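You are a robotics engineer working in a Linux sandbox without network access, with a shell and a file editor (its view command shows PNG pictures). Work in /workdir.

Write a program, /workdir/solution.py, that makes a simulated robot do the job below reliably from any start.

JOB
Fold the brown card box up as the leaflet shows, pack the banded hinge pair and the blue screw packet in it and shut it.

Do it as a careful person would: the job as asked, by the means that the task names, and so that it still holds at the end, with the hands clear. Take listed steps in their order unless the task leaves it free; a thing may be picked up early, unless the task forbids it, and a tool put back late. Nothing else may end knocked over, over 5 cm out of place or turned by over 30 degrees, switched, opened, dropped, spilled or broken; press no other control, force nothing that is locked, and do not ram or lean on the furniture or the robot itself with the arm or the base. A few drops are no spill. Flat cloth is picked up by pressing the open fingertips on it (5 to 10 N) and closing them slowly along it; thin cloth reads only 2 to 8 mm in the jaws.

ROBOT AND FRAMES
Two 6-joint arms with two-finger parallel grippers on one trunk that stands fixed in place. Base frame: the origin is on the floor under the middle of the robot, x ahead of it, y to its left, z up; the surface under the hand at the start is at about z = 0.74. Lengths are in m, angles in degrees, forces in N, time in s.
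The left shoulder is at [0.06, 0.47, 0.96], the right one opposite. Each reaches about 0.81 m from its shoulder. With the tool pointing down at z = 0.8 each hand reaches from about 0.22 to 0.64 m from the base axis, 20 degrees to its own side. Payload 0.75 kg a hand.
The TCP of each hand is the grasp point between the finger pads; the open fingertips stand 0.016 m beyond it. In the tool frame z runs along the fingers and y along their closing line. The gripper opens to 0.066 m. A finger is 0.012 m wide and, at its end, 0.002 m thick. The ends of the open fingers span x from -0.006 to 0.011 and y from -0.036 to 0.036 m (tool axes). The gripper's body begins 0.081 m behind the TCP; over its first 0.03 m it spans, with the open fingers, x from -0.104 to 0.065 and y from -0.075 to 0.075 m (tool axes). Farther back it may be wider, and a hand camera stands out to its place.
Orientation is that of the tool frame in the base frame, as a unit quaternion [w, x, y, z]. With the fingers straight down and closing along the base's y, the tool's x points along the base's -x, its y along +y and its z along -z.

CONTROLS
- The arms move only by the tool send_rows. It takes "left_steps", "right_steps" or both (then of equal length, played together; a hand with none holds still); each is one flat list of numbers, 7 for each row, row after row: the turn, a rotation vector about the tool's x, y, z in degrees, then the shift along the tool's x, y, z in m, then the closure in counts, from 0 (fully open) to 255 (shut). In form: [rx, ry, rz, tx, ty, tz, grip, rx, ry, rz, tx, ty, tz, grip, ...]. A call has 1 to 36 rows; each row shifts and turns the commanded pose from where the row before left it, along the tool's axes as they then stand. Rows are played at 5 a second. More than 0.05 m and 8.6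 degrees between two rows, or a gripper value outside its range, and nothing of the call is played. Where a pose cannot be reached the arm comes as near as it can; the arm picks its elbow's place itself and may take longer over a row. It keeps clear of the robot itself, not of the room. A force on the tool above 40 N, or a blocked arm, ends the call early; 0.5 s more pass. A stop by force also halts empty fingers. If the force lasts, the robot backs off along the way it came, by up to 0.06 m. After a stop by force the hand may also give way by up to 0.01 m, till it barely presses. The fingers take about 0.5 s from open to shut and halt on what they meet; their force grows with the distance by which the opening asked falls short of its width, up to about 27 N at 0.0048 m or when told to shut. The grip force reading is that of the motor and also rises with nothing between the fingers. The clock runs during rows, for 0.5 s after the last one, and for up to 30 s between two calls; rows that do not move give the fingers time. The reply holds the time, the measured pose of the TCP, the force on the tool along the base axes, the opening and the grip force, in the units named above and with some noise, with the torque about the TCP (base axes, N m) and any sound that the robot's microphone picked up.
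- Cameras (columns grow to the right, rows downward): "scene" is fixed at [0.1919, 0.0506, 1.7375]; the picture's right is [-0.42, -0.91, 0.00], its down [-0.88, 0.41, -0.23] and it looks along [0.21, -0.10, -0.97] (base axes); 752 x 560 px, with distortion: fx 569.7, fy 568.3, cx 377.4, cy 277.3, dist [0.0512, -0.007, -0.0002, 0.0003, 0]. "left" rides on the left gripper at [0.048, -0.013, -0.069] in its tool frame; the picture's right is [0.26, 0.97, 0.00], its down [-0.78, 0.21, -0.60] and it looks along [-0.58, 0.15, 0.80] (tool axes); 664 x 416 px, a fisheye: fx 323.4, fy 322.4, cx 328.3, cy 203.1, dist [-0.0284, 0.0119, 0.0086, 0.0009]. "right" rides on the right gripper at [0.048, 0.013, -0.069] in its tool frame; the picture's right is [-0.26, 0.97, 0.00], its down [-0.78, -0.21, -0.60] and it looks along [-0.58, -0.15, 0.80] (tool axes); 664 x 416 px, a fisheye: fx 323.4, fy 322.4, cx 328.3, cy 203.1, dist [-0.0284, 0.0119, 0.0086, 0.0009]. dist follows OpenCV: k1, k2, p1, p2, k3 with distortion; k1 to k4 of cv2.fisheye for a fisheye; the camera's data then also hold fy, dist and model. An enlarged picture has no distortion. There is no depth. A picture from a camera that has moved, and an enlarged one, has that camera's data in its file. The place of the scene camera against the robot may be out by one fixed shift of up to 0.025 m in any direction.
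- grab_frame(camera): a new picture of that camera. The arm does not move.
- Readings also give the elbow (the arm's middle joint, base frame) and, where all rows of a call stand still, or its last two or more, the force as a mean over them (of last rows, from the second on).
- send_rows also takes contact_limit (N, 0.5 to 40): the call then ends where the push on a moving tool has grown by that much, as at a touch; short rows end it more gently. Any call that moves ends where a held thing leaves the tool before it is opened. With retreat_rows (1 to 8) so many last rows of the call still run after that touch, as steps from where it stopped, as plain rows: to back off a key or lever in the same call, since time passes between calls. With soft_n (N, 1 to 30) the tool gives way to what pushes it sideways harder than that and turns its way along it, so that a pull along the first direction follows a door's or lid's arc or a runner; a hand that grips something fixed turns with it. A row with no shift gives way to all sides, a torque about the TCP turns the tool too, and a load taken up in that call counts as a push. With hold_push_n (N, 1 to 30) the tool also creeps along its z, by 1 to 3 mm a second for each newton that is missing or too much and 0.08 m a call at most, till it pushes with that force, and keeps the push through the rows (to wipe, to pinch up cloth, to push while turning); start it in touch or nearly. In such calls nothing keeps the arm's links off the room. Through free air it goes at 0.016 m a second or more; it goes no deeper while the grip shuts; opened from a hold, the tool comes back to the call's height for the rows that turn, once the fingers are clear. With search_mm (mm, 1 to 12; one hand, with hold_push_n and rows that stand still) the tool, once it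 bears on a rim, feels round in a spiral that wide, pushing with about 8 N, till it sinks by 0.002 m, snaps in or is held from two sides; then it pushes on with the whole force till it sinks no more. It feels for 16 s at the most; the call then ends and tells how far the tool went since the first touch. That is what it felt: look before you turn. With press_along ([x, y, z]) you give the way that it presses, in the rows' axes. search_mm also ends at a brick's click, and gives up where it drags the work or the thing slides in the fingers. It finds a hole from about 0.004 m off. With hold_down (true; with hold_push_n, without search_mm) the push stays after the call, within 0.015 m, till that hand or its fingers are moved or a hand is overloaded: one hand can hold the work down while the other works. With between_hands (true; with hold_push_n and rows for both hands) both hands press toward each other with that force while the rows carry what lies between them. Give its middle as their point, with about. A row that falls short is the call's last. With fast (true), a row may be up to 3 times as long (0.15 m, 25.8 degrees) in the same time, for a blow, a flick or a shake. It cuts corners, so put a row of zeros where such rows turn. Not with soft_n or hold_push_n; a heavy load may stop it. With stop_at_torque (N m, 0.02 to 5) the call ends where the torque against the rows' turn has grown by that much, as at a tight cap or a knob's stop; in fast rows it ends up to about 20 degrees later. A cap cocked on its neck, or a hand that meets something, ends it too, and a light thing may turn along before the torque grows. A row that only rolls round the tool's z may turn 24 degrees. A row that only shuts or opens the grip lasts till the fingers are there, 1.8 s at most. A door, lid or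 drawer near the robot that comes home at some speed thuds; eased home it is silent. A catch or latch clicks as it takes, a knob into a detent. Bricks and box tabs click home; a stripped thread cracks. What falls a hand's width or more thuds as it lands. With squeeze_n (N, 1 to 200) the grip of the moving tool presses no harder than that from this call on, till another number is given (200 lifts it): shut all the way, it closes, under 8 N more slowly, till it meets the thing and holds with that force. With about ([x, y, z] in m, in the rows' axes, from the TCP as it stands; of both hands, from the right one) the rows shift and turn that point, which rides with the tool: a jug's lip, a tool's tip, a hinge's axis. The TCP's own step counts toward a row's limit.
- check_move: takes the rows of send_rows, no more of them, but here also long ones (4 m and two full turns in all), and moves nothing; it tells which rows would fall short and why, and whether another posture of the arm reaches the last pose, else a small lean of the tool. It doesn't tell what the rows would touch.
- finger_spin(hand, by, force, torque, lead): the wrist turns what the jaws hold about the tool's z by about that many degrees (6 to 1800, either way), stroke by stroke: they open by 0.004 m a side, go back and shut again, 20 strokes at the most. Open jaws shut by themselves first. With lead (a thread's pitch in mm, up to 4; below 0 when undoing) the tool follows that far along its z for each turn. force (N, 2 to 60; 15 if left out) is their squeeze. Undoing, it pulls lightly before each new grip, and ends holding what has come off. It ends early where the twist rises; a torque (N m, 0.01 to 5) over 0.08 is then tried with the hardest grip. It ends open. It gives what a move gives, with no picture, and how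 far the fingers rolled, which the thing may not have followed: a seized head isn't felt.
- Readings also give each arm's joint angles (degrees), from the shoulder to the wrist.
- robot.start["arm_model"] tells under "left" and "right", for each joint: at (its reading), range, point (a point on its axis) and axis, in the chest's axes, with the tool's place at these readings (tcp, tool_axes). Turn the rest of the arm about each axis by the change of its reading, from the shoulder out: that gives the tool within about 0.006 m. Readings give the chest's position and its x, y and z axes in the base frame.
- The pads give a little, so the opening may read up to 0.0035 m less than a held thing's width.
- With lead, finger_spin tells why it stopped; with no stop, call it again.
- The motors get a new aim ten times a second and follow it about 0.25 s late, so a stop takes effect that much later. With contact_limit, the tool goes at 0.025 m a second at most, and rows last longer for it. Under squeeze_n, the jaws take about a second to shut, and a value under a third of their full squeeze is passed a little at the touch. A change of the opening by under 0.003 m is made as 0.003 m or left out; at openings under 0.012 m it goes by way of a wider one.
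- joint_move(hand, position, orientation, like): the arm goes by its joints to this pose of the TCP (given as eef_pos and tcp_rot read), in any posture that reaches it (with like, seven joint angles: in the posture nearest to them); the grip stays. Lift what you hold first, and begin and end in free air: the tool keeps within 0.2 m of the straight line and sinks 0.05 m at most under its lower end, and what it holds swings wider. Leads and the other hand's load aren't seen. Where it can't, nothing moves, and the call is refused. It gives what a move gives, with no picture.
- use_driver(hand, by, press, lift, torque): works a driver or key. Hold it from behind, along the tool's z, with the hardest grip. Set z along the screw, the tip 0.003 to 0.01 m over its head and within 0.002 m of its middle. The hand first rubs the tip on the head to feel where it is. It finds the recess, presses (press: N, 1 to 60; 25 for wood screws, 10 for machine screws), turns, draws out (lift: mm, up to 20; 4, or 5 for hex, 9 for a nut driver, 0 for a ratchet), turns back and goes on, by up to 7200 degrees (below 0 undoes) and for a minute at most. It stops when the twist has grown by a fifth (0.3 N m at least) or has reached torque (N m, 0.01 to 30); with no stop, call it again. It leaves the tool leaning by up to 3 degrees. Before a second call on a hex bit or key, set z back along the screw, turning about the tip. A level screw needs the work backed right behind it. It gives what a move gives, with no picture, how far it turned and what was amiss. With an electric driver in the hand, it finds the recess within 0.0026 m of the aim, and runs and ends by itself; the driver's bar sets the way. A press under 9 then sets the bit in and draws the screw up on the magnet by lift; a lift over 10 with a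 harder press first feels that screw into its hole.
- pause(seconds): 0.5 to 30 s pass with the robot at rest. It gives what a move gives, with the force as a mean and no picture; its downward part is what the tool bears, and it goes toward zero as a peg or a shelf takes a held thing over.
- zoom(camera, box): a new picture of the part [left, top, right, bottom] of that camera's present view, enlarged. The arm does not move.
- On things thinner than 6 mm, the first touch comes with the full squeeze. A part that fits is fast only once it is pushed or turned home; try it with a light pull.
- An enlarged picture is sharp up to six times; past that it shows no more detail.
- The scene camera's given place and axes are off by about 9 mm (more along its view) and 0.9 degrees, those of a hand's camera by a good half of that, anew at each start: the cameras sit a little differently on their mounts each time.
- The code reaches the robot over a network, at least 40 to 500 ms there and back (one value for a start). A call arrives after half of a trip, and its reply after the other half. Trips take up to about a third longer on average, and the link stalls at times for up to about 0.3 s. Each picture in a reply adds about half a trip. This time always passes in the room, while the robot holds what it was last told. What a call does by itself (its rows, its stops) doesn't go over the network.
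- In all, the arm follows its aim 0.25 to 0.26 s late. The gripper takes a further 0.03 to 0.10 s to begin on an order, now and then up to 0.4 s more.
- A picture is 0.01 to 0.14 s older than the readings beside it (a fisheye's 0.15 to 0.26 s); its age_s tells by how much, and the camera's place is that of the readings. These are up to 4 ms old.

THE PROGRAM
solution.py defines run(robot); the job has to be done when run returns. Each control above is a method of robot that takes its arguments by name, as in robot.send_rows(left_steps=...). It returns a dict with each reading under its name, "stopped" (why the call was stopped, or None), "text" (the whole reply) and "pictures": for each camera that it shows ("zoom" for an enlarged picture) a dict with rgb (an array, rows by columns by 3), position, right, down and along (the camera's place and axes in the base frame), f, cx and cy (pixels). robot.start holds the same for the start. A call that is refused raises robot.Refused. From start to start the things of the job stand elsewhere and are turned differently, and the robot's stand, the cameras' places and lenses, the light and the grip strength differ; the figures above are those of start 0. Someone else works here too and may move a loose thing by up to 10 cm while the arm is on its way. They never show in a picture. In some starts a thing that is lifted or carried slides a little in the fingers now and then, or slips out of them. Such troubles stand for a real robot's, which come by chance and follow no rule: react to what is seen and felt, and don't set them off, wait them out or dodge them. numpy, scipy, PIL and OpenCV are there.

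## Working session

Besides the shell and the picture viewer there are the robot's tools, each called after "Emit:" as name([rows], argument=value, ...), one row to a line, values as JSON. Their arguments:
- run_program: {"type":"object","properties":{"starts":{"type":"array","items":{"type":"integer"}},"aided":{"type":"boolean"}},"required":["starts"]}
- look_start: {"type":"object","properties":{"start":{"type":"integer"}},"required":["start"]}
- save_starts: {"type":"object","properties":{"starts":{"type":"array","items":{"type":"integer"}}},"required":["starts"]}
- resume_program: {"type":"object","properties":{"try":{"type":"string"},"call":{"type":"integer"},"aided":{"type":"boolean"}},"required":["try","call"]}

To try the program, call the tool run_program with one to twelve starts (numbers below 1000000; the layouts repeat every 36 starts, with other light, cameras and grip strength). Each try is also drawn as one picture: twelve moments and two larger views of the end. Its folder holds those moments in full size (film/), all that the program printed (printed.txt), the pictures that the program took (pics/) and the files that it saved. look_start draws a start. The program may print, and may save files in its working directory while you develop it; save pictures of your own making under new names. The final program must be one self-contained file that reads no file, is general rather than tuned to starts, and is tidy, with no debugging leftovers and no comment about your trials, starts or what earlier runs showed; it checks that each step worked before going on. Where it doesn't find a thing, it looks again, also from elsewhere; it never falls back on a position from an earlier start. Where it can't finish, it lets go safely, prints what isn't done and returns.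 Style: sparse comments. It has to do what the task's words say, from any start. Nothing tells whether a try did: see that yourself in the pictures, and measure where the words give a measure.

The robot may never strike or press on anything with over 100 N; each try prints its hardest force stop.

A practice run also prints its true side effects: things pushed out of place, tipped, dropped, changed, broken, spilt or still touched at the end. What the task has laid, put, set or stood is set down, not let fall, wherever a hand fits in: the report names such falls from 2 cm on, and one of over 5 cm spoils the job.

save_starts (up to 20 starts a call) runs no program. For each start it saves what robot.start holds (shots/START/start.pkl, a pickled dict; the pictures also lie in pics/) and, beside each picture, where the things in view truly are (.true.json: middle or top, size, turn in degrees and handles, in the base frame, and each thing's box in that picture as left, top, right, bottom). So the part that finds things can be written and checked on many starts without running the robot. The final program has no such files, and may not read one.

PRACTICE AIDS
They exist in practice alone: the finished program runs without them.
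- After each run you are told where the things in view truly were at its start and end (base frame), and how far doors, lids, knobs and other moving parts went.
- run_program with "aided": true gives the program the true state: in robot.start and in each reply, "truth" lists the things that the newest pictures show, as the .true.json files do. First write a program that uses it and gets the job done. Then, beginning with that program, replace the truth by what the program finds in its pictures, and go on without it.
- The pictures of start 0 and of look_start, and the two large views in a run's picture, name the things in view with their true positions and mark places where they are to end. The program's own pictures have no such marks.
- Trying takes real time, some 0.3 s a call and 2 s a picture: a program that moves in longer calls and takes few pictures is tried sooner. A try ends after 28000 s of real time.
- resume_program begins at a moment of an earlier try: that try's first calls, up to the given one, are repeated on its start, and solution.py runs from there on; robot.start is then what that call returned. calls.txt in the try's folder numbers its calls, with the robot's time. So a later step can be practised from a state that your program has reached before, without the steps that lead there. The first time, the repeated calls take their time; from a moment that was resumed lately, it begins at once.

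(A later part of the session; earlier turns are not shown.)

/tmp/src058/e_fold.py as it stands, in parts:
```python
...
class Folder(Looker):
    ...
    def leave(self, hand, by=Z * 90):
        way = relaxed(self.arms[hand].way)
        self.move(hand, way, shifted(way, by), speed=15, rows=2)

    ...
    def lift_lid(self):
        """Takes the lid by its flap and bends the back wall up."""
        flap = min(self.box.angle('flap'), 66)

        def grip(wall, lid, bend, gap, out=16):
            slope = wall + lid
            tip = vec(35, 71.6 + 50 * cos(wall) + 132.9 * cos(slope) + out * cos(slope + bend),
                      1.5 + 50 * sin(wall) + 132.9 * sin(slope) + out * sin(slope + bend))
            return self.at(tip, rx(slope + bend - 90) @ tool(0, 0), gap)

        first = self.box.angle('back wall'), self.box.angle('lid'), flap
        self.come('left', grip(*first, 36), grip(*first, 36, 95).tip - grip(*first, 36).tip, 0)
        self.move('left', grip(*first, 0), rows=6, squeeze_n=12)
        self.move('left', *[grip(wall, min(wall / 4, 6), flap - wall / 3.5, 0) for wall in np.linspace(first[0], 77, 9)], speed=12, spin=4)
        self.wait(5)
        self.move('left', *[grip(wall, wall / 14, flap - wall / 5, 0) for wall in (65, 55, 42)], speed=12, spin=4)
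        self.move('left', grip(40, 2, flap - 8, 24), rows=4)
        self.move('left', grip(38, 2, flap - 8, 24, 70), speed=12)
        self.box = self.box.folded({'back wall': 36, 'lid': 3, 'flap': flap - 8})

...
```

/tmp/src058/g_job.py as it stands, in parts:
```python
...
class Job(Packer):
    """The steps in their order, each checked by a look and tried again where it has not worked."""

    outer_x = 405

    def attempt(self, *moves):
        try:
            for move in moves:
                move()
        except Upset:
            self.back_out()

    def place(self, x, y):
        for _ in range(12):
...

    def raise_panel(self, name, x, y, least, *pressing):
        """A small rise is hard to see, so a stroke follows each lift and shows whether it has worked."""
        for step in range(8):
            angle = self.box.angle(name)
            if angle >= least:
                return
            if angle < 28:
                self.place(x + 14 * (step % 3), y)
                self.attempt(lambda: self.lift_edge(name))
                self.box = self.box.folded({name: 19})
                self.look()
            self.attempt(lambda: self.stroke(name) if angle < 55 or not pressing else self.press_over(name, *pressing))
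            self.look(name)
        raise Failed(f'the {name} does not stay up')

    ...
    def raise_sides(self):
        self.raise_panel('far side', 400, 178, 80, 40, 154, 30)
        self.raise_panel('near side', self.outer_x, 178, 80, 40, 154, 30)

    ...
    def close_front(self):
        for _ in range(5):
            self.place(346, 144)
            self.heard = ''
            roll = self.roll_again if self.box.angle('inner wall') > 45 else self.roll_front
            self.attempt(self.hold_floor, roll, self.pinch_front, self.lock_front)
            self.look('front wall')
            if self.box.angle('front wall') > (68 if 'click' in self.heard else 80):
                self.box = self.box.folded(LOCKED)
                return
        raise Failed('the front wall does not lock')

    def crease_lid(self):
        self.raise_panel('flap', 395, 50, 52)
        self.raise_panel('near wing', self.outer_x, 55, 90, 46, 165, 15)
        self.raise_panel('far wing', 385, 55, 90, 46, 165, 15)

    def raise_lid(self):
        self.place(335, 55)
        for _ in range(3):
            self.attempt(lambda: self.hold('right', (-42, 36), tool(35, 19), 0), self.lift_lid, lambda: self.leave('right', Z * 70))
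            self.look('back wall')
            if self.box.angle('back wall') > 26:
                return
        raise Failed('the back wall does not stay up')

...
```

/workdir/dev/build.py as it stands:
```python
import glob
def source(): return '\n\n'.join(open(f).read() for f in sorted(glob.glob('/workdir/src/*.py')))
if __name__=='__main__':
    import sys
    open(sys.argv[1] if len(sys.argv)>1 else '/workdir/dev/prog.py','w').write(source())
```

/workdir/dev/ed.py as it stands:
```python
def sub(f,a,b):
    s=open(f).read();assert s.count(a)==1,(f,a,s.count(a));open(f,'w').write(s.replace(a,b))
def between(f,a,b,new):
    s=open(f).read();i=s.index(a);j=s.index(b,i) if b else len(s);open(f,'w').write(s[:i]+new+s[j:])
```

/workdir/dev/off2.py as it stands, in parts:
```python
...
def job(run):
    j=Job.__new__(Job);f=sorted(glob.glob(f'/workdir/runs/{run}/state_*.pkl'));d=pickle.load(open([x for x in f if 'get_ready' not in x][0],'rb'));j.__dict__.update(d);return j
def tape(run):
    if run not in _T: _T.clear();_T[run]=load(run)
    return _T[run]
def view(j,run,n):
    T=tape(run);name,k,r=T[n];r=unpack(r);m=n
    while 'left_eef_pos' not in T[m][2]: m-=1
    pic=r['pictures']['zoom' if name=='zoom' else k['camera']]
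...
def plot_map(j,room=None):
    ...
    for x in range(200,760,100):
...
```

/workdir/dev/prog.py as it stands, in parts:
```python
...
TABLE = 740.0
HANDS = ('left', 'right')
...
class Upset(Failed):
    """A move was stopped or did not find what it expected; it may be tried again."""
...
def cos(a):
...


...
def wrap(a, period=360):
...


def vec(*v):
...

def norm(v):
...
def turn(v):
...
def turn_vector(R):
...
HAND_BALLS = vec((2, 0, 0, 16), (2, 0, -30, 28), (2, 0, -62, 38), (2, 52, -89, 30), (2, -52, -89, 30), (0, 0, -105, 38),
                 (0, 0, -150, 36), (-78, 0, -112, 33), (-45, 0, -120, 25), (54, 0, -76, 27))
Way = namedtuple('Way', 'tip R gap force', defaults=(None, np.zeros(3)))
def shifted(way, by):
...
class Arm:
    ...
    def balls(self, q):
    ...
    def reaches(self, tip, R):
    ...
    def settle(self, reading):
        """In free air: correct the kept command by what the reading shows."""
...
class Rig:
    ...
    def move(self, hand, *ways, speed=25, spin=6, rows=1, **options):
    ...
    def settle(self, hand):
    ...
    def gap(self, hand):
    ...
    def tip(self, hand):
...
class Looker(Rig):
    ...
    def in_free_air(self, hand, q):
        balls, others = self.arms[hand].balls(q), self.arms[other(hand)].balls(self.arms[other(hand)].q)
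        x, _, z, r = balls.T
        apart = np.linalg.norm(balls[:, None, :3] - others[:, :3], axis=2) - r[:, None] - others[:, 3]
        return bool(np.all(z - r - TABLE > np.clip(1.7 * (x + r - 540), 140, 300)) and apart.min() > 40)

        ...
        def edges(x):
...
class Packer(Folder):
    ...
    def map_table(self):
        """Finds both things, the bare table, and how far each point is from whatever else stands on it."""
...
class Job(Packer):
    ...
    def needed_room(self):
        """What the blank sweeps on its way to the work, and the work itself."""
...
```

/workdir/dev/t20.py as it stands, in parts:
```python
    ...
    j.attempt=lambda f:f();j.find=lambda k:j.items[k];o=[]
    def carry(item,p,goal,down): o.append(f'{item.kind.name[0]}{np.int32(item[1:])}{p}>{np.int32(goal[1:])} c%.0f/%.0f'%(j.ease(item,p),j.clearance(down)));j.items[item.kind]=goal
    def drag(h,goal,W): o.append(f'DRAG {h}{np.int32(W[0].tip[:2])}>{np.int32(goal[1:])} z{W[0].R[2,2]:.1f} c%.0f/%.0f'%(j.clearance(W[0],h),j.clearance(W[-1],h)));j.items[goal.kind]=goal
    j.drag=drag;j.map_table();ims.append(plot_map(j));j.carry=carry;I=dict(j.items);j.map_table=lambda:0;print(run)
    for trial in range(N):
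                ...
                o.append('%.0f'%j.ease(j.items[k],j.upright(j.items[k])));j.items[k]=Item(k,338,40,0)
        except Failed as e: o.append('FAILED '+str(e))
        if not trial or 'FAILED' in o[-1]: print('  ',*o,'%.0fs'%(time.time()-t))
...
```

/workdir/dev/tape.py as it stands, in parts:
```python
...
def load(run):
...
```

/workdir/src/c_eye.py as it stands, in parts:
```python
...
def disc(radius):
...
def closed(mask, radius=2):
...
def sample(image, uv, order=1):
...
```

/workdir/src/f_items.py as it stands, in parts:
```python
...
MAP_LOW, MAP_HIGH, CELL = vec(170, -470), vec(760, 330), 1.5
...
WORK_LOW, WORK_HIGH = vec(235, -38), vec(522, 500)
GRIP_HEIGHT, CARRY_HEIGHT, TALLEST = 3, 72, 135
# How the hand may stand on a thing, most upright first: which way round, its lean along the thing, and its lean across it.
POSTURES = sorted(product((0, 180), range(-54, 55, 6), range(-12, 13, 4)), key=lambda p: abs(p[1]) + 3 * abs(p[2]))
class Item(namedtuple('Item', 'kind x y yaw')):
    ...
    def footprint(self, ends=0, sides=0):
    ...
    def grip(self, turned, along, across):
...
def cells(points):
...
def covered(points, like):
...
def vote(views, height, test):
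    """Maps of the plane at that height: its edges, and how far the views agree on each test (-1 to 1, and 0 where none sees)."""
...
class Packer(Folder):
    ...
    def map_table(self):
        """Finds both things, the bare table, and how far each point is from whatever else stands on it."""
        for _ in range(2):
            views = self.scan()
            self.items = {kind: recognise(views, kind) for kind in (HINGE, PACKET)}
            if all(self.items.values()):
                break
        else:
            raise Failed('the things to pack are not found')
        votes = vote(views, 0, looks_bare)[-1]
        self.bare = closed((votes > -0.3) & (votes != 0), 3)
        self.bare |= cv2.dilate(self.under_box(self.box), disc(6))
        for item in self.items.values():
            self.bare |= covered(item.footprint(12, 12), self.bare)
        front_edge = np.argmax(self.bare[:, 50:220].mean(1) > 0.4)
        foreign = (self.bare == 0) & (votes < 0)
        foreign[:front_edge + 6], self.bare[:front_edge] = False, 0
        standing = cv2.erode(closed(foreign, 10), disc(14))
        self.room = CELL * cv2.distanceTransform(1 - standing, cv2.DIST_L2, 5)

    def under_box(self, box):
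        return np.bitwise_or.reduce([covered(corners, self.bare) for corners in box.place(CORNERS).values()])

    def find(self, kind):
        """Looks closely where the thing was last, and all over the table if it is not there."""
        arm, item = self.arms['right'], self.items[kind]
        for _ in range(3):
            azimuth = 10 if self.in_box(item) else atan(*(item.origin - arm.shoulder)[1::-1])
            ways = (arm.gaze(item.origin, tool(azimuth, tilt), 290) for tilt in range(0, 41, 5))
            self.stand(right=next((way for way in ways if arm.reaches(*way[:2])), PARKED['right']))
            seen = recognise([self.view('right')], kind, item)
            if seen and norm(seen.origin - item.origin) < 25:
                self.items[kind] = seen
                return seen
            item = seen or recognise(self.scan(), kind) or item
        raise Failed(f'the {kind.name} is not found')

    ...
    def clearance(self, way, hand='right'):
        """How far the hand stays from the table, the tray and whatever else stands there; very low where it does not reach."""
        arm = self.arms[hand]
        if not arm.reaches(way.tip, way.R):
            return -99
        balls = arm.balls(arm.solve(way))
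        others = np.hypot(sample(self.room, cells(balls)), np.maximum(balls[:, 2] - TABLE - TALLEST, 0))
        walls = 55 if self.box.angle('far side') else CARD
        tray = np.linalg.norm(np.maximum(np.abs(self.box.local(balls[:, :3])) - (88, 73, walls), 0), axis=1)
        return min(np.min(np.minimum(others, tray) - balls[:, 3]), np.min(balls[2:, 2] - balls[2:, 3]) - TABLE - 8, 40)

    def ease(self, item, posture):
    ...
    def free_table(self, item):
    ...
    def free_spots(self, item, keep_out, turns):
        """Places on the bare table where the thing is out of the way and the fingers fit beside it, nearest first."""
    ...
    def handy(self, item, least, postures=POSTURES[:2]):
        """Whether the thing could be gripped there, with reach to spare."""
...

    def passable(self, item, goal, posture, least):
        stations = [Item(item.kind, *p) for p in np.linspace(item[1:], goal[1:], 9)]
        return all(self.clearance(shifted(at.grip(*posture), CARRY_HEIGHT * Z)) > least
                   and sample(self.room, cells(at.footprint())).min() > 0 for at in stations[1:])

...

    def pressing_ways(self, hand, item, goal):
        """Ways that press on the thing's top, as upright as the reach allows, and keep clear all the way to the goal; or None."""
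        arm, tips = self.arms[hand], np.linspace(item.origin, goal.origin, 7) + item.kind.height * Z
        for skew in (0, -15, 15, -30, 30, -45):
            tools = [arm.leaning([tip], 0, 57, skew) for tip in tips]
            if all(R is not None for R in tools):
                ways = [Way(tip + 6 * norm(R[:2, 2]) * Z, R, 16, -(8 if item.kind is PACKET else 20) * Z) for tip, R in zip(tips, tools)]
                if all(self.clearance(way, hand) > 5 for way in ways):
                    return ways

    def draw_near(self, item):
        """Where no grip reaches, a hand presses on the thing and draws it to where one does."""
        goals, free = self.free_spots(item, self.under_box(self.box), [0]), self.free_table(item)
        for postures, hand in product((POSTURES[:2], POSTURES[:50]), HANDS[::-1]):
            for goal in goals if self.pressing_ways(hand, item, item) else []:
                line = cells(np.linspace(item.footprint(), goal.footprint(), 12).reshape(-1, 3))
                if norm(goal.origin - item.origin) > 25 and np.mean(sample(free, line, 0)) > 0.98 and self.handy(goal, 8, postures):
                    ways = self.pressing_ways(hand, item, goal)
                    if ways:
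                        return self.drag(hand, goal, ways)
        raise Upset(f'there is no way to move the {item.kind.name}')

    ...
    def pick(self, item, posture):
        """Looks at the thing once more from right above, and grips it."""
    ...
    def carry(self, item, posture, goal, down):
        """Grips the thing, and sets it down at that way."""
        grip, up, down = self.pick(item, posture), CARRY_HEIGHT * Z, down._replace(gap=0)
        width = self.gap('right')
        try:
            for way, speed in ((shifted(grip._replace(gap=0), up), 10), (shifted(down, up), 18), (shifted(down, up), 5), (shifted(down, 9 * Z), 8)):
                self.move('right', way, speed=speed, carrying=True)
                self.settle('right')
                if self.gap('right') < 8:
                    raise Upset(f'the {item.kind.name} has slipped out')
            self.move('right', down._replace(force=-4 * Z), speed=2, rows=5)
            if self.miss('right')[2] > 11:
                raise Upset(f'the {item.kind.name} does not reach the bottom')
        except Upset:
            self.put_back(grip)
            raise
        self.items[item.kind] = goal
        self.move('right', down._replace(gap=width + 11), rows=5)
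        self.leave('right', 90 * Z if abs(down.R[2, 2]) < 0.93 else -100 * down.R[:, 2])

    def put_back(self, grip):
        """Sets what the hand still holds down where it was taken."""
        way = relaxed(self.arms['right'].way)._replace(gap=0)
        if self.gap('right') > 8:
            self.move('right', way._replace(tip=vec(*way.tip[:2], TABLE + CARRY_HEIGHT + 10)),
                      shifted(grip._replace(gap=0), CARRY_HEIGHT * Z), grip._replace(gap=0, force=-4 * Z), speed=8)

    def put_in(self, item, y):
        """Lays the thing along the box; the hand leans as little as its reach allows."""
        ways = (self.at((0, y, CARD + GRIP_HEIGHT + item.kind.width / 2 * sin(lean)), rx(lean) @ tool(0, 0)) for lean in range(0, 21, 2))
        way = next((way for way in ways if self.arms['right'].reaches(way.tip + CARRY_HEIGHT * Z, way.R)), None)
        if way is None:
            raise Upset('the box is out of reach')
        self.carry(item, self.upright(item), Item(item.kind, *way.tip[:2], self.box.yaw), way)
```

```bash
cd /workdir; python - <<'E'
import sys;sys.path.insert(0,'dev')
from ed import *
f='src/f_items.py'
sub(f,"GRIP_HEIGHT, CARRY_HEIGHT, TALLEST = 3, 72, 135","GRIP_HEIGHT, CARRY_HEIGHT, TALLEST, CHEST_FRONT = 3, 72, 135, 150")
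between(f,"        votes = vote(views, 0, looks_bare)[-1]","    def under_box",'''        edges, _, votes = vote(views, 0, looks_bare)
        self.bare = closed((votes > -0.3) & (votes != 0), 3)
        self.bare |= cv2.dilate(self.under_box(self.box), disc(6))
        for item in self.items.values():
            self.bare |= covered(item.footprint(12, 12), self.bare)
        # The table's front edge is the one long line across the near part of the map.
        row = max(np.flatnonzero(edges[:110, 20:350].mean(1) > 0.45), default=0)
        self.front_edge = MAP_LOW[0] + CELL * row
        foreign = (self.bare == 0) & (votes < 0)
        foreign[:row + 6], self.bare[:row + 2] = False, 0
        standing = cv2.erode(closed(foreign, 10), disc(14))
        self.room = CELL * cv2.distanceTransform(1 - standing, cv2.DIST_L2, 5)

''')
sub(f,'''"""How far the hand stays from the table, the tray and whatever else stands there; very low where it does not reach."""''',
 '''"""How far the hand stays from the chest, the table and all that stands on it; very low where it does not reach."""''')
sub(f,"""        return min(np.min(np.minimum(others, tray) - balls[:, 3]), np.min(balls[2:, 2] - balls[2:, 3]) - TABLE - 8, 40)
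""","""        x, _, z, r = balls.T
        return min(*np.minimum(others, tray) - r, *(z - r)[2:] - TABLE - 8, *(x - r)[:len(HAND_BALLS) + 1] - CHEST_FRONT, 40)
""")
between(f,"    def passable(","    def pressing_ways",'''    def route(self, kind, start, end):
        """Ways that carry a thing from above the start to above the end, low except where something stands between."""
        twist = turn_vector(start.R.T @ end.R)
        low = [Way(start.tip + t * (end.tip - start.tip) + CARRY_HEIGHT * Z, start.R @ turn(t * twist), 0) for t in np.linspace(0, 1, 11)]
        spines = [way.tip + np.outer(np.linspace(-0.5, 0.5, 5) * kind.length, way.R[:, 0]) for way in low]
        blocked = [self.clearance(way) < 4 or sample(self.room, cells(spine)).min() < kind.width / 2 + 8 for way, spine in zip(low, spines)]
        high = [shifted(way, (TALLEST + 20 - CARRY_HEIGHT) * Z) for way in low]
        return [b if rise and self.arms['right'].reaches(b.tip, b.R) else a for a, b, rise in zip(low, high, ndimage.binary_dilation(blocked))]

    def shift(self, item, keep_out):
        """Carries the thing to a free place where an upright hand can take it; a place that needs no high carry comes first."""
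        spots = self.free_spots(item, keep_out, range(-90, 91, 15))
        for ceiling, least in product((TALLEST, np.inf), (14, 5, -6)):
            postures = [posture for posture in POSTURES if self.ease(item, posture) > least][:5]
            for goal in (goal for goal in spots if postures and self.handy(goal, least)):
                for posture in (posture for posture in postures if self.ease(goal, posture) > least):
                    ways = self.route(item.kind, item.grip(*posture), goal.grip(*posture))
                    if all(self.clearance(way) > least and way.tip[2] < TABLE + ceiling for way in ways):
                        return self.carry(item, posture, goal, goal.grip(*posture))
        self.draw_near(item, keep_out)

''')
sub(f,'''    def draw_near(self, item):
        """Where no grip reaches, a hand presses on the thing and draws it to where one does."""
        goals, free = self.free_spots(item, self.under_box(self.box), [0]), self.free_table(item)
        for postures, hand in product((POSTURES[:2], POSTURES[:50]), HANDS[::-1]):
            for goal in goals if self.pressing_ways(hand, item, item) else []:
''','''    def draw_near(self, item, keep_out):
        """Where no grip will do, a hand presses on the thing and draws it to a better place."""
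        goals = [self.free_spots(item, taken, [0]) for taken in (keep_out, self.under_box(self.box))]
        free = self.free_table(item)
        for spots, postures, hand in product(goals, (POSTURES[:2], POSTURES[:50]), HANDS[::-1]):
            for goal in spots if self.pressing_ways(hand, item, item) else []:
''')
between(f,"        grip, up, down = self.pick","            self.move('right', down._replace(force",'''        grip, down = self.pick(item, posture), down._replace(gap=0)
        width, (up, *across) = self.gap('right'), self.route(item.kind, grip, down)
        try:
            for ways, speed in (([up], 10), (across, 18), ([shifted(down, CARRY_HEIGHT * Z)], 8), ([shifted(down, 9 * Z)], 8)):
                self.move('right', *ways, speed=speed, carrying=True)
                self.settle('right')
                if self.gap('right') < 8:
                    raise Upset(f'the {item.kind.name} has slipped out')
''')
sub(f,"self.put_back(grip)","self.put_back(item.kind, grip)")
sub(f,"self.leave('right', 90 * Z if abs(down.R[2, 2]) < 0.93 else -100 * down.R[:, 2])","self.leave('right', 110 * (Z if abs(down.R[2, 2]) < 0.93 else -down.R[:, 2]))")
between(f,"    def put_back(","    def put_in",'''    def put_back(self, kind, grip):
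        """Sets what the hand still holds down where it was taken."""
        way = self.arms['right'].way
        if self.gap('right') > 8:
            self.move('right', *self.route(kind, way._replace(tip=vec(*way.tip[:2], grip.tip[2])), grip), speed=10)
            self.move('right', grip._replace(gap=0, force=-4 * Z), speed=6)

''')
f='src/g_job.py'
sub(f,"    def raise_panel(",'''    def place_tray(self, x, y):
        """Near the robot, but so far on the table that a press on the floor cannot tip it."""
        farther = max(self.front_edge + 66 - x, 0)
        self.place(x + farther, y - 0.55 * farther)

    def raise_panel(''')
sub(f,"self.place(346, 144)","self.place_tray(346, 144)")
sub(f,"""        self.place(335, 55)
        for _ in range(3):
""","""        for _ in range(3):
            self.place_tray(335, 55)
""")
sub(f,"'flap', 395, 50, 52","'flap', 395, 50, 58")
sub(f,"""    outer_x = 405

""","")
s=open(f).read().replace('self.outer_x','405');open(f,'w').write(s)
f='src/e_fold.py'
sub(f,"""        self.move('left', grip(*first, 0), rows=6, squeeze_n=12)
""","""        self.move('left', grip(*first, 0), rows=10, squeeze_n=12)
        if self.gap('left') < 1:
            raise Upset('the flap is not in the pinch')
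""")
E
python dev/build.py; cd dev; export OMP_NUM_THREADS=1 OPENBLAS_NUM_THREADS=1; sed -i "s/c%.0f\/%.0f'%(j.ease(item,p),j.clearance(down)));j.items\[item.kind\]=goal/c%.0f\/%.0f h%.0f'%(j.ease(item,p),j.clearance(down),max(w.tip[2] for w in j.route(item.kind,item.grip(*p),down))-740));j.items[item.kind]=goal/; s/print(run)/print(run,j.front_edge)/" t20.py; time timeout 570 python t20.py 1 058_start67 058_start51 058_start47 058_start37 058_start38 058_start41 058_start43 058_start45 058_start48 058_start49 058_start71 057_start26
```

```text
058_start67 170.0
   h[513 -83  54](0, -6, 0)>[ 508 -120   69] c35/25 h75 s[380 -57 100](0, 0, 0)>[ 492 -264  100] c17/15 h158 | 35 15 54s
058_start51 203.0
   h[347   8  24](0, 0, 0)>[ 292 -312    9] c35/17 h158 s[564 -20  42](0, -30, 0)>[ 548 -240  117] c24/7 h77 | 17 11 117s
058_start47 302.0
   h[372 -24 104](0, 0, 0)>[ 348 -112   89] c35/16 h75 | 16 DRAG right[585 -57]>[452 -64  92] z-0.9 c6/8 10 6s
058_start37 197.0
   | 35 s[ 599 -179   56](0, -12, 0)>[ 564 -200   56] c34/34 h76 35 3s
058_start38 195.5
   | 35 35 0s
058_start41 252.5
   | 35 s[ 596 -147  168](0, 18, 0)>[ 556 -184  168] c32/32 h76 35 3s
058_start43 246.5
   h[350 -48  18](0, 0, 0)>[348 -88   3] c35/35 h75 | 25 s[ 626 -125   10](180, -24, 0)>[ 500 -104   10] c29/16 h77 24 6s
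058_start45 195.5
   | 16 DRAG right[624 -74]>[ 524 -136  146] z-0.9 c40/18 15 3s
058_start48 243.5
   | 25 DRAG left[602  34]>[484 -88  88] z-0.7 c20/12 35 4s
058_start49 251.0
   s[329 -45 156](0, 0, 0)>[332 -88 171] c35/35 h75 | h[ 536 -102  168](0, 12, 0)>[ 516 -128  168] c34/34 h76 35 25 5s
058_start71 243.5
   h[324 -36  76](0, 0, 0)>[ 324 -112   91] c35/31 h75 s[542 -44 100](0, -12, -12)>[476 -88  85] c38/22 h82 | 31 35 5s
057_start26 257.0
   h[378 -62 172](0, 0, 0)>[380 -96 172] c35/29 h75 | 29 11 2s
real	3m56.067s
user	3m55.137s
sys	0m0.741s
```

```bash
cd /workdir/dev; cat > t49.py <<'E'
from off2 import *
import time
run=sys.argv[1];j=job(run);T=tape(run);L=open(glob.glob(f'/workdir/runs/{run}/log.txt')[0]).read().split('\n');n=int([l for l in L if l.startswith('MAP')][0].split()[1])
V=[view(j,run,i) for i in range(n-8,n+1) if T[i][0]=='grab_frame'];j.scan=lambda:V;B=j.box=Box(*pickle.load(open(glob.glob(f'/workdir/runs/{run}/state_clear_way.pkl')[0],'rb'))['box'])
j.map_table();room=j.needed_room();it=j.items[(HINGE,PACKET)[int(sys.argv[2])]];t=time.time();S=j.free_spots(it,room,range(-90,91,15));print(len(S),time.time()-t)
for g in S[:14]: print(np.array(g[1:]),'%.0f %.0f'%(j.ease(g,POSTURES[0]),j.ease(g,POSTURES[1])),[round(j.clearance(w)) for w in j.route(it.kind,it.grip(0,0,0),g.grip(0,0,0))])
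im=plot_map(j);cv2.imwrite('/tmp/a.png',cv2.resize(im,None,fx=1.5,fy=1.5))
import cProfile;cProfile.run('[j.ease(g,POSTURES[0]) for g in S[:500]]',sort='tottime')
E
python t49.py 058_start51 0 | head -34 | cut -c1-150
```

```text
1899 2.24314022064209
[ 572 -112   24] -99 -99 [40, 40, 40, 40, 40, 40, -99, -99, -99, -99, -99]
[ 572 -120   24] -99 -99 [40, 40, 40, 40, 40, 37, 36, -99, -99, -99, -99]
[ 540 -120  -36] -99 -99 [40, 40, 40, 40, 40, 32, 25, 19, 17, -99, -99]
[ 580 -112   24] -99 -99 [40, 40, 40, 40, 40, 40, -99, -99, -99, -99, -99]
[ 532 -120  -51] -99 -99 [40, 40, 40, 40, 40, 33, 26, 21, 17, 16, -99]
[ 580 -120   24] -99 -99 [40, 40, 40, 40, 40, 38, -99, -99, -99, -99, -99]
[ 572 -120    9] -99 -99 [40, 40, 40, 40, 40, 34, 31, -99, -99, -99, -99]
[ 572 -120   39] -99 -99 [40, 40, 40, 40, 40, 40, 36, -99, -99, -99, -99]
[ 548 -120  -36] -99 -99 [40, 40, 40, 40, 40, 32, 25, 19, 19, -99, -99]
[ 588 -112   24] -99 -99 [40, 40, 40, 40, 40, -99, -99, -99, -99, -99, -99]
[ 580 -112    9] -99 -99 [40, 40, 40, 40, 40, 38, -99, -99, -99, -99, -99]
[ 580 -112   39] -99 -99 [40, 40, 40, 40, 40, 40, -99, -99, -99, -99, -99]
[ 580 -128   24] -99 -99 [40, 40, 40, 40, 40, 35, 36, -99, -99, -99, -99]
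[ 572 -128    9] -99 -99 [40, 40, 40, 40, 40, 32, 28, -99, -99, -99, -99]
         237926 function calls in 0.293 seconds

   Ordered by: internal time

   ncalls  tottime  percall  cumtime  percall filename:lineno(function)
    14762    0.069    0.000    0.069    0.000 {Rodrigues}
     1688    0.024    0.000    0.070    0.000 prog.py:125(inverse)
     1382    0.023    0.000    0.084    0.000 prog.py:110(chain)
     1000    0.015    0.000    0.264    0.000 prog.py:1256(clearance)
    14762    0.014    0.000    0.085    0.000 prog.py:48(turn)
     1376    0.012    0.000    0.017    0.000 _index_tricks_impl.py:344(__getitem__)
     1376    0.012    0.000    0.020    0.000 function_base.py:26(linspace)
     5564    0.009    0.000    0.009    0.000 prog.py:32(atan)
     3070    0.007    0.000    0.012    0.000 _linalg.py:2623(norm)
      688    0.007    0.000    0.093    0.000 prog.py:166(balls)
    12238    0.007    0.000    0.007    0.000 {built-in method numpy.array}
     6537    0.006    0.000    0.045    0.000 prog.py:60(ry)
     4961    0.005    0.000    0.034    0.000 prog.py:64(rz)
     1688    0.004    0.000    0.074    0.000 prog.py:174(joints_for)Exception ignored on flushing sys.stdout:
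BrokenPipeError: [Errno 32] Broken pipe
```

```bash
cd /workdir; python - <<'E'
import sys;sys.path.insert(0,'dev')
from ed import *
f='src/f_items.py'
between(f,"    def free_spots(","    def handy",'''    def free_spots(self, item, keep_out, turns):
        """Places on the bare table where the thing is out of the way and the fingers fit beside it, the easiest to get to first."""
        def effort(goal):
            behind = sample(self.room, cells(np.linspace(item.origin, goal.origin, 15))).min() < 30
            return norm(goal.origin - item.origin) + abs(goal.yaw - item.yaw) / 2 + 150 * behind

        free = self.free_table(item)
        goals = (Item(item.kind, x, y, item.yaw + a) for x, y, a in product(range(268, 620, 8), range(-400, 60, 8), turns))
        return sorted((goal for goal in goals if sample(free, cells(goal.footprint(6, 17)), 0).all()
                       and not sample(keep_out, cells(goal.footprint(8, 20)), 0).any()), key=effort)

''')
between(f,"    def shift(","    def pressing_ways",'''    def shift(self, item, keep_out):
        """Carries the thing to a free place where an upright hand can take it."""
        spots = self.free_spots(item, keep_out, range(-90, 91, 15))
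        for least in (14, 5, -6):
            postures = [posture for posture in POSTURES if self.ease(item, posture) > least][:5]
            for goal in (goal for goal in spots if postures and self.handy(goal, least)):
                for posture in (posture for posture in postures if self.ease(goal, posture) > least):
                    if all(self.clearance(way) > least for way in self.route(item.kind, item.grip(*posture), goal.grip(*posture))):
                        return self.carry(item, posture, goal, goal.grip(*posture))
        self.draw_near(item, keep_out)

''')
E
python dev/build.py; cd dev; export OMP_NUM_THREADS=1 OPENBLAS_NUM_THREADS=1; (timeout 570 python t20.py 7 058_start67 058_start51 058_start47 058_start37 058_start38 058_start41 > /tmp/o1 & timeout 570 python t20.py 7 058_start43 058_start45 058_start48 058_start49 058_start71 057_start26 053_start27 > /tmp/o2; wait); cat /tmp/o1 /tmp/o2
```

```text
058_start67 170.0
   h[513 -83  54](0, -6, 0)>[ 508 -120   69] c35/25 h75 s[380 -57 100](0, 0, 0)>[ 492 -264  100] c17/15 h158 | 35 15 5s
058_start51 203.0
058_start43 246.5
   h[350 -48  18](0, 0, 0)>[348 -88   3] c35/35 h75 | 25 s[ 626 -125   10](180, -24, 0)>[ 500 -104   10] c29/16 h77 24 6s
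058_start45 195.5
   | 16 DRAG right[624 -74]>[ 524 -136  146] z-0.9 c40/18 15 3s
058_start48 243.5
   | 25 DRAG left[602  34]>[484 -88  88] z-0.7 c20/12 35 4s
   moved s[689  18  88] | 25 FAILED there is no way to move the screw packet 4s
058_start49 251.0
   s[329 -45 156](0, 0, 0)>[332 -88 171] c35/35 h75 | h[ 536 -102  168](0, 12, 0)>[ 516 -128  168] c34/34 h76 35 25 5s
058_start71 243.5
   h[324 -36  76](0, 0, 0)>[ 324 -112   91] c35/31 h75 s[542 -44 100](0, -12, -12)>[476 -88  85] c38/22 h82 | 31 35 5s
057_start26 257.0
   h[378 -62 172](0, 0, 0)>[380 -96 172] c35/29 h75 | 29 11 2s
053_start27 204.5
   h[360 -12 120](0, 0, 0)>[284 -88 180] c35/14 h75 s[513 -74  28](0, -6, 4)>[ 532 -280   88] c22/14 h160 | 13 13 6sTraceback (most recent call last):
  File "/workdir/dev/t20.py", line 23, in <module>
    o.append('%.0f'%j.ease(j.items[k],j.upright(j.items[k])));j.items[k]=Item(k,338,40,0)
                    ~~~~~~^^^^^^^^^^^^^^^^^^^^^^^^^^^^^^^^^^
  File "/workdir/dev/prog.py", line 1269, in ease
    way = item.grip(*posture)
TypeError: prog.Item.grip() argument after * must be an iterable, not NoneType
```

```bash
cd /workdir/dev; export OMP_NUM_THREADS=1 OPENBLAS_NUM_THREADS=1; sed -i "s/except Failed as e: o.append('FAILED '+str(e))/except (Failed,TypeError) as e: o.append('FAILED '+str(e))/" t20.py;  (timeout 570 python t20.py 7 058_start51  > /tmp/o1 & timeout 570 python t20.py 7 058_start47 058_start37 058_start38 058_start41 053_start24 053_start19 053_start3 057_start8 057_start0 > /tmp/o2; wait); cat /tmp/o1 /tmp/o2
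```

```text
058_start51 203.0
   h[347   8  24](0, 0, 0)>[ 292 -312    9] c35/17 h158 s[564 -20  42](0, -30, 0)>[ 372 -384   42] c24/24 h160 | 17 s[ 372 -384   42](180, 0, 0)>[ 372 -384   42] c21/21 h75 s[ 372 -384   42](180, 0, 0)>[ 372 -384   42] c21/21 h75 s[ 372 -384   42](180, 0, 0)>[ 372 -384   42] c21/21 h75 s[ 372 -384   42](180, 0, 0)>[ 372 -384   42] c21/21 h75 s[ 372 -384   42](180, 0, 0)>[ 372 -384   42] c21/21 h75 FAILED prog.Item.grip() argument after * must be an iterable, not NoneType 19s
   moved h[298  -7  24] h[298  -7  24](0, 0, 0)>[ 284 -312    9] c35/24 h158 s[564 -20  42](0, -30, 0)>[ 372 -376   42] c24/24 h160 | 24 s[ 372 -376   42](180, 0, 0)>[ 372 -376   42] c21/21 h75 s[ 372 -376   42](180, 0, 0)>[ 372 -376   42] c21/21 h75 s[ 372 -376   42](180, 0, 0)>[ 372 -376   42] c21/21 h75 s[ 372 -376   42](180, 0, 0)>[ 372 -376   42] c21/21 h75 s[ 372 -376   42](180, 0, 0)>[ 372 -376   42] c21/21 h75 FAILED prog.Item.grip() argument after * must be an iterable, not NoneType 18s
   moved h[288 -63  24] h[288 -63  24](0, 0, -4)>[ 292 -312    9] c19/14 h160 s[564 -20  42](0, -30, 0)>[ 372 -384   42] c24/24 h160 | 17 s[ 372 -384   42](180, 0, 0)>[ 372 -384   42] c21/21 h75 s[ 372 -384   42](180, 0, 0)>[ 372 -384   42] c21/21 h75 s[ 372 -384   42](180, 0, 0)>[ 372 -384   42] c21/21 h75 s[ 372 -384   42](180, 0, 0)>[ 372 -384   42] c21/21 h75 s[ 372 -384   42](180, 0, 0)>[ 372 -384   42] c21/21 h75 FAILED prog.Item.grip() argument after * must be an iterable, not NoneType 18s
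058_start47 302.0
   h[372 -24 104](0, 0, 0)>[ 348 -112   89] c35/16 h75 | 16 DRAG right[585 -57]>[452 -64  92] z-0.9 c6/8 10 5s
058_start37 197.0
   | 35 s[ 599 -179   56](0, -12, 0)>[ 564 -200   56] c34/34 h76 35 3s
058_start38 195.5
   | 35 35 0s
058_start41 252.5
   | 35 s[ 596 -147  168](0, 18, 0)>[ 556 -184  168] c32/32 h76 35 3s
053_start24 200.0
   | 34 s[ 587 -176  170](0, 6, 0)>[ 556 -184  170] c35/35 h75 35 3s
053_start19 243.5
   h[425 -17   8](0, 0, 0)>[428 -96   8] c35/27 h75 | 27 s[ 551 -137    4](0, 0, 8)>[ 500 -112   34] c17/17 h79 24 5s
053_start3 251.0
   | 35 s[ 638 -113   42](0, -30, 0)>[ 540 -168   42] c24/24 h77 35 3s
057_start8 194.0
   | 35 35 0s
057_start0 245.0
   | 35 32 0s
```

```bash
cd /workdir; python - <<'E'
import sys;sys.path.insert(0,'dev')
from ed import *
f='src/f_items.py'
between(f,"    def ease(","    def free_table",'''    def ease(self, item, posture):
        """The clearance of that grip; very low where the wrist could not turn on from it to the box."""
        way = item.grip(*posture)
        if not -135 < wrap(item.yaw + posture[0]) < 170:
            return -99
        return min(self.clearance(way), self.clearance(shifted(way, (CARRY_HEIGHT + 15) * Z)))

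    def upright(self, item):
        """The upright posture that keeps best clear, or None where there is none."""
        postures = [posture for posture in POSTURES[:2] if self.ease(item, posture) > -6]
        return max(postures, key=lambda p: self.ease(item, p) + 5 * cos(item.yaw + p[0] - 45), default=None)

''')
E
python dev/build.py; cd dev; export OMP_NUM_THREADS=1 OPENBLAS_NUM_THREADS=1; (timeout 570 python t20.py 9 058_start67 058_start51 058_start47 058_start37 058_start38 058_start41 053_start24 053_start19 > /tmp/o1 & timeout 570 python t20.py 9 058_start43 058_start45 058_start48 058_start49 058_start71 057_start26 053_start27  053_start3 > /tmp/o2; wait); cat /tmp/o1 /tmp/o2 | cut -c1-330
```

```text
058_start67 170.0
   h[513 -83  54](0, -6, 0)>[ 508 -120   69] c35/25 h75 s[380 -57 100](0, 0, 0)>[ 492 -264  100] c17/15 h158 | 35 15 5s
058_start51 203.0
   h[347   8  24](0, 0, 0)>[ 292 -312    9] c35/17 h158 s[564 -20  42](0, -30, 0)>[ 372 -400   57] c24/24 h160 | 17 10 5s
058_start47 302.0
   h[372 -24 104](0, 0, 0)>[ 348 -112   89] c35/16 h75 | 16 DRAG right[585 -57]>[452 -64  92] z-0.9 c6/8 10 5s
   moved s[ 642 -130   92] h[372 -24 104](0, 0, 0)>[ 348 -112   89] c35/16 h75 | 16 FAILED there is no way to move the screw packet 5s
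   moved s[ 632 -122   92] h[372 -24 104](0, 0, 0)>[ 348 -112   89] c35/16 h75 | 16 FAILED there is no way to move the screw packet 5s
058_start37 197.0
   | 35 s[ 599 -179   56](0, -12, 0)>[ 564 -200   56] c34/34 h76 35 3s
058_start38 195.5
   | 35 35 0s
058_start41 252.5
   | 35 s[ 596 -147  168](0, 18, 0)>[ 556 -184  168] c32/32 h76 35 3s
053_start24 200.0
   | 34 s[ 587 -176  170](180, 12, 0)>[ 556 -192  170] c34/34 h76 35 3s
053_start19 243.5
   h[425 -17   8](0, 0, 0)>[428 -96   8] c35/27 h75 | 27 s[ 551 -137    4](0, 0, 8)>[ 500 -112   34] c17/17 h79 24 5s
058_start43 246.5
   h[350 -48  18](0, 0, 0)>[348 -88   3] c35/35 h75 | 25 s[ 626 -125   10](0, -30, 0)>[ 500 -112   -5] c24/18 h77 15 5s
058_start45 195.5
   | 16 DRAG right[624 -74]>[ 524 -136  146] z-0.9 c40/18 15 3s
   moved s[705 -28 146] | 16 FAILED there is no way to move the screw packet 3s
058_start48 243.5
   | 25 DRAG left[602  34]>[484 -88  88] z-0.7 c20/12 35 3s
058_start49 251.0
   s[329 -45 156](180, 0, 0)>[332 -88 171] c35/35 h75 | h[ 536 -102  168](0, 12, 0)>[ 516 -128  168] c34/34 h76 35 25 5s
058_start71 243.5
   h[324 -36  76](0, 0, 0)>[ 324 -112   91] c35/31 h75 s[542 -44 100](0, -12, -12)>[476 -88  85] c38/22 h82 | 31 35 4s
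057_start26 257.0
   h[378 -62 172](180, 0, 0)>[380 -96 172] c35/29 h75 | 29 11 2s
053_start27 204.5
   h[360 -12 120](180, 0, 0)>[276 -88 180] c35/21 h75 s[513 -74  28](0, -6, 4)>[ 532 -280   88] c22/14 h160 | 21 13 5s
053_start3 251.0
   | 35 s[ 638 -113   42](0, -30, 0)>[ 540 -168   42] c24/24 h77 35 3s
```

```bash
cd /workdir; rm -f dev/resume.txt; touch dev/resume.txt; cat solution.py
```

```text
import sys;sys.path.insert(0,'/workdir/dev')
from drive import *
def run(robot): drive(robot)
```

Emit:
run_program(starts=[4,6,10,14,16,17,18,20,33,83,103,87], aided=true)

```text
start 4: the program ran to its end; ended at 1721 s after 650 calls; force stops 0; side effects: none; picture: runs/059_start4/film.png
truly, at the start (base frame, m): brown card box middle [0.399, 0.074, 0.741], turned -29.0 degrees; banded hinge pair middle [0.414, -0.262, 0.749], turned 3.0 degrees; brown card box inside top [0.4, 0.075, 0.743], turned -29.0 degrees; blue screw packet middle [0.551, -0.263, 0.751], turned 120.0 degrees; steel rod middle [0.387, -0.368, 0.809], turned -90.0 degrees; lugged wing middle [0.455, -0.404, 0.805], turned 90.0 degrees; black coil spring middle [0.387, -0.428, 0.791], turned -90.0 degrees; brass finial middle [0.324, -0.368, 0.769], turned -90.0 degrees; parts board middle [0.389, -0.398, 0.765], turned -90.0 degrees; brown card box left side middle [0.301, 0.128, 0.741], turned to -0.0 degrees (shut 90.0, open 0.0); brass tension collar middle [0.324, -0.428, 0.755], turned -90.0 degrees; brown card box left back ear middle [0.349, 0.212, 0.741], turned to 0.0 degrees (shut 90.0, open 0.0); brown card box left front ear middle [0.254, 0.043, 0.741], turned to -0.0 degrees (shut 90.0, open 0.0); brown card box back wall middle [0.446, 0.158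, 0.741], turned to -0.0 degrees (shut 90.0, open 0.0); brown card box front wall middle [0.351, -0.011, 0.741], turned to -0.0 degrees (shut 90.0, open 0.0); brown card box wall top middle [0.337, -0.035, 0.741], turned to -0.0 degrees (shut 90.0, open 0.0)
truly, at the end (base frame, m): brown card box middle [0.337, 0.095, 0.741], turned 0.0 degrees; brown card box inside top [0.337, 0.097, 0.743], turned 0.0 degrees; brown card box wall top middle [0.337, 0.027, 0.792], turned to 78.9 degrees (shut 90.0, open 0.0); brown card box front wall middle [0.337, 0.023, 0.767], turned to 89.5 degrees (shut 90.0, open 0.0); brown card box left front ear middle [0.28, 0.026, 0.767], turned to 89.6 degrees (shut 90.0, open 0.0); brown card box inner wall middle [0.337, 0.03, 0.768], turned to 100.1 degrees (shut 90.0, open 0.0); brown card box lid flap middle [0.337, 0.035, 0.766], turned to 85.3 degrees (shut 90.0, open 0.0); steel rod middle [0.387, -0.368, 0.809], turned -90.0 degrees; brass finial middle [0.324, -0.368, 0.769], turned -90.0 degrees; brown card box lid middle [0.337, 0.102, 0.789], turned to 94.4 degrees (shut 90.0, open 0.0); brown card box left lid wing middle [0.257, 0.099, 0.77], turned to 96.2 degrees (shut 90.0, open 0.0); brown card box left side middle [0.25, 0.094, 0.767], turned to 89.6 degrees (shut 90.0, open 0.0); lugged wing middle [0.455, -0.404, 0.805], turned 90.0 degrees; brown card box right lid wing middle [0.416, 0.101, 0.77], turned to 96.9 degrees (shut 90.0, open 0.0); brown card box right side middle [0.423, 0.096, 0.767], turned to 89.6 degrees (shut 90.0, open 0.0); black coil spring middle [0.387, -0.428, 0.791], turned -90.0 degrees
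truly, parts that move: brown card box left side turns from 90 (shut) to 0 (open) degrees: -0 at the start, -0 to 143.1 on the way, 89.6 at the end; brown card box left back ear turns from 90 (shut) to 0 (open) degrees: 0 at the start, -19.9 to 148.1 on the way, 89.4 at the end; brown card box left front ear turns from 90 (shut) to 0 (open) degrees: -0 at the start, -19.9 to 150.6 on the way, 89.6 at the end; brown card box back wall turns from 90 (shut) to 0 (open) degrees: -0 at the start, -1.3 to 90.5 on the way, 87.6 at the end; brown card box front wall turns from 90 (shut) to 0 (open) degrees: -0 at the start, -0.2 to 90.6 on the way, 89.5 at the end; brown card box wall top turns from 90 (shut) to 0 (open) degrees: -0 at the start, -0 to 81 on the way, 78.9 at the end; brown card box left lid wing turns from 90 (shut) to 0 (open) degrees: 0 at the start, 0 to 161.6 on the way, 96.2 at the end; brown card box lid flap turns from 90 (shut) to 0 (open) degrees: 0 at the start, 0 to 114 on the way, 85.3 at the end
DONE shut t1720

start 6: the program ran to its end; ended at 1668 s after 648 calls; force stops 2, the hardest at 40 N; side effects: none; picture: runs/059_start6/film.png
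truly, at the start (base frame, m): brown card box middle [0.42, 0.12, 0.741], turned 17.0 degrees; banded hinge pair middle [0.351, -0.124, 0.749], turned -56.0 degrees; brown card box inside top [0.419, 0.122, 0.743], turned 17.0 degrees; blue screw packet middle [0.513, -0.167, 0.751], turned -28.0 degrees; steel rod middle [0.387, -0.268, 0.809], turned -90.0 degrees; brown card box left side middle [0.313, 0.088, 0.741], turned to -0.0 degrees (shut 90.0, open 0.0); brass finial middle [0.324, -0.268, 0.769], turned -90.0 degrees; brown card box left back ear middle [0.285, 0.181, 0.741], turned to 0.0 degrees (shut 90.0, open 0.0); brown card box back wall middle [0.392, 0.213, 0.741], turned to -0.0 degrees (shut 90.0, open 0.0); lugged wing middle [0.455, -0.304, 0.805], turned 90.0 degrees; brown card box left front ear middle [0.341, -0.005, 0.741], turned to -0.0 degrees (shut 90.0, open 0.0); black coil spring middle [0.387, -0.328, 0.791], turned -90.0 degrees; brown card box front wall middle [0.448, 0.028, 0.741], turned to -0.0 degrees (shut 90.0, open 0.0); brown card box inner wall middle [0.464, -0.026, 0.741], turned to -0.0 degrees (shut 90.0, open 0.0); brown card box left lid wing middle [0.268, 0.275, 0.741], turned to 0.0 degrees (shut 90.0, open 0.0); parts board middle [0.389, -0.298, 0.765], turned -90.0 degrees
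truly, at the end (base frame, m): brown card box middle [0.334, 0.094, 0.741], turned 0.0 degrees; steel rod middle [0.387, -0.268, 0.809], turned -90.0 degrees; brown card box wall top middle [0.333, 0.026, 0.792], turned to 79.6 degrees (shut 90.0, open 0.0); brass finial middle [0.324, -0.268, 0.769], turned -90.0 degrees; brown card box front wall middle [0.333, 0.022, 0.767], turned to 89.5 degrees (shut 90.0, open 0.0); brown card box left front ear middle [0.276, 0.026, 0.767], turned to 89.6 degrees (shut 90.0, open 0.0); brown card box inner wall middle [0.333, 0.029, 0.768], turned to 99.4 degrees (shut 90.0, open 0.0); brown card box lid flap middle [0.333, 0.034, 0.77], turned to 87.0 degrees (shut 90.0, open 0.0); black coil spring middle [0.387, -0.328, 0.791], turned -90.0 degrees; lugged wing middle [0.455, -0.304, 0.805], turned 90.0 degrees; brown card box lid middle [0.334, 0.101, 0.791], turned to 92.7 degrees (shut 90.0, open 0.0); parts board middle [0.389, -0.298, 0.765], turned -90.0 degrees; brown card box left lid wing middle [0.254, 0.099, 0.772], turned to 97.5 degrees (shut 90.0, open 0.0); brown card box left side middle [0.247, 0.095, 0.767], turned to 89.5 degrees (shut 90.0, open 0.0); brown card box right lid wing middle [0.412, 0.098, 0.773], turned to 100.1 degrees (shut 90.0, open 0.0); brown card box right side middle [0.42, 0.093, 0.767], turned to 89.5 degrees (shut 90.0, open 0.0)
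truly, parts that move: brown card box left side turns from 90 (shut) to 0 (open) degrees: -0 at the start, -0 to 141.4 on the way, 89.5 at the end; brown card box left back ear turns from 90 (shut) to 0 (open) degrees: 0 at the start, -14.2 to 150.2 on the way, 89.4 at the end; brown card box back wall turns from 90 (shut) to 0 (open) degrees: -0 at the start, -1.4 to 90.5 on the way, 87.5 at the end; brown card box left front ear turns from 90 (shut) to 0 (open) degrees: -0 at the start, -14.3 to 152.9 on the way, 89.6 at the end; brown card box front wall turns from 90 (shut) to 0 (open) degrees: -0 at the start, -0.3 to 90.6 on the way, 89.5 at the end; brown card box inner wall turns from 90 (shut) to 0 (open) degrees: -0 at the start, -0.1 to 124.7 on the way, 99.4 at the end; brown card box left lid wing turns from 90 (shut) to 0 (open) degrees: 0 at the start, 0 to 162.6 on the way, 97.5 at the end; brown card box lid flap turns from 90 (shut) to 0 (open) degrees: 0 at the start, 0 to 125.1 on the way, 87 at the end
DONE shut t1668

start 10: the program ran to its end; ended at 1771 s after 669 calls; force stops 0; side effects: none; picture: runs/059_start10/film.png
truly, at the start (base frame, m): brown card box middle [0.377, 0.126, 0.741], turned 35.0 degrees; banded hinge pair middle [0.355, -0.17, 0.749], turned -168.0 degrees; brown card box inside top [0.376, 0.127, 0.743], turned 35.0 degrees; blue screw packet middle [0.566, -0.101, 0.751], turned -95.0 degrees; steel rod middle [0.387, -0.268, 0.809], turned -90.0 degrees; brown card box back wall middle [0.322, 0.205, 0.741], turned to -0.0 degrees (shut 90.0, open 0.0); brown card box left side middle [0.285, 0.062, 0.741], turned to 0.0 degrees (shut 90.0, open 0.0); brass finial middle [0.324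, -0.268, 0.769], turned -90.0 degrees; brown card box left back ear middle [0.231, 0.142, 0.741], turned to 0.0 degrees (shut 90.0, open 0.0); brown card box left front ear middle [0.341, -0.018, 0.741], turned to -0.0 degrees (shut 90.0, open 0.0); lugged wing middle [0.455, -0.304, 0.805], turned 90.0 degrees; brown card box front wall middle [0.432, 0.046, 0.741], turned to -0.0 degrees (shut 90.0, open 0.0); black coil spring middle [0.387, -0.328, 0.791], turned -90.0 degrees; brown card box right side middle [0.469, 0.189, 0.741], turned to -0.0 degrees (shut 90.0, open 0.0); brown card box lid middle [0.27, 0.281, 0.741], turned to -0.0 degrees (shut 90.0, open 0.0); brown card box wall top middle [0.448, 0.023, 0.741], turned to -0.0 degrees (shut 90.0, open 0.0)
truly, at the end (base frame, m): brown card box middle [0.331, 0.092, 0.741], turned 1.0 degrees; brown card box inside top [0.331, 0.094, 0.743], turned 1.0 degrees; steel rod middle [0.387, -0.268, 0.809], turned -90.0 degrees; brown card box wall top middle [0.332, 0.024, 0.792], turned to 79.0 degrees (shut 90.0, open 0.0); brass finial middle [0.324, -0.268, 0.769], turned -90.0 degrees; brown card box left front ear middle [0.275, 0.023, 0.767], turned to 89.6 degrees (shut 90.0, open 0.0); brown card box front wall middle [0.332, 0.02, 0.767], turned to 89.5 degrees (shut 90.0, open 0.0); brown card box inner wall middle [0.332, 0.027, 0.768], turned to 100.0 degrees (shut 90.0, open 0.0); brown card box lid flap middle [0.332, 0.032, 0.768], turned to 86.1 degrees (shut 90.0, open 0.0); black coil spring middle [0.387, -0.328, 0.791], turned -90.0 degrees; brown card box lid middle [0.331, 0.099, 0.79], turned to 93.6 degrees (shut 90.0, open 0.0); lugged wing middle [0.455, -0.304, 0.805], turned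 90.0 degrees; brass tension collar middle [0.324, -0.328, 0.755], turned -90.0 degrees; parts board middle [0.389, -0.298, 0.765], turned -90.0 degrees; brown card box left lid wing middle [0.252, 0.096, 0.771], turned to 98.1 degrees (shut 90.0, open 0.0); brown card box left side middle [0.245, 0.091, 0.767], turned to 89.4 degrees (shut 90.0, open 0.0)
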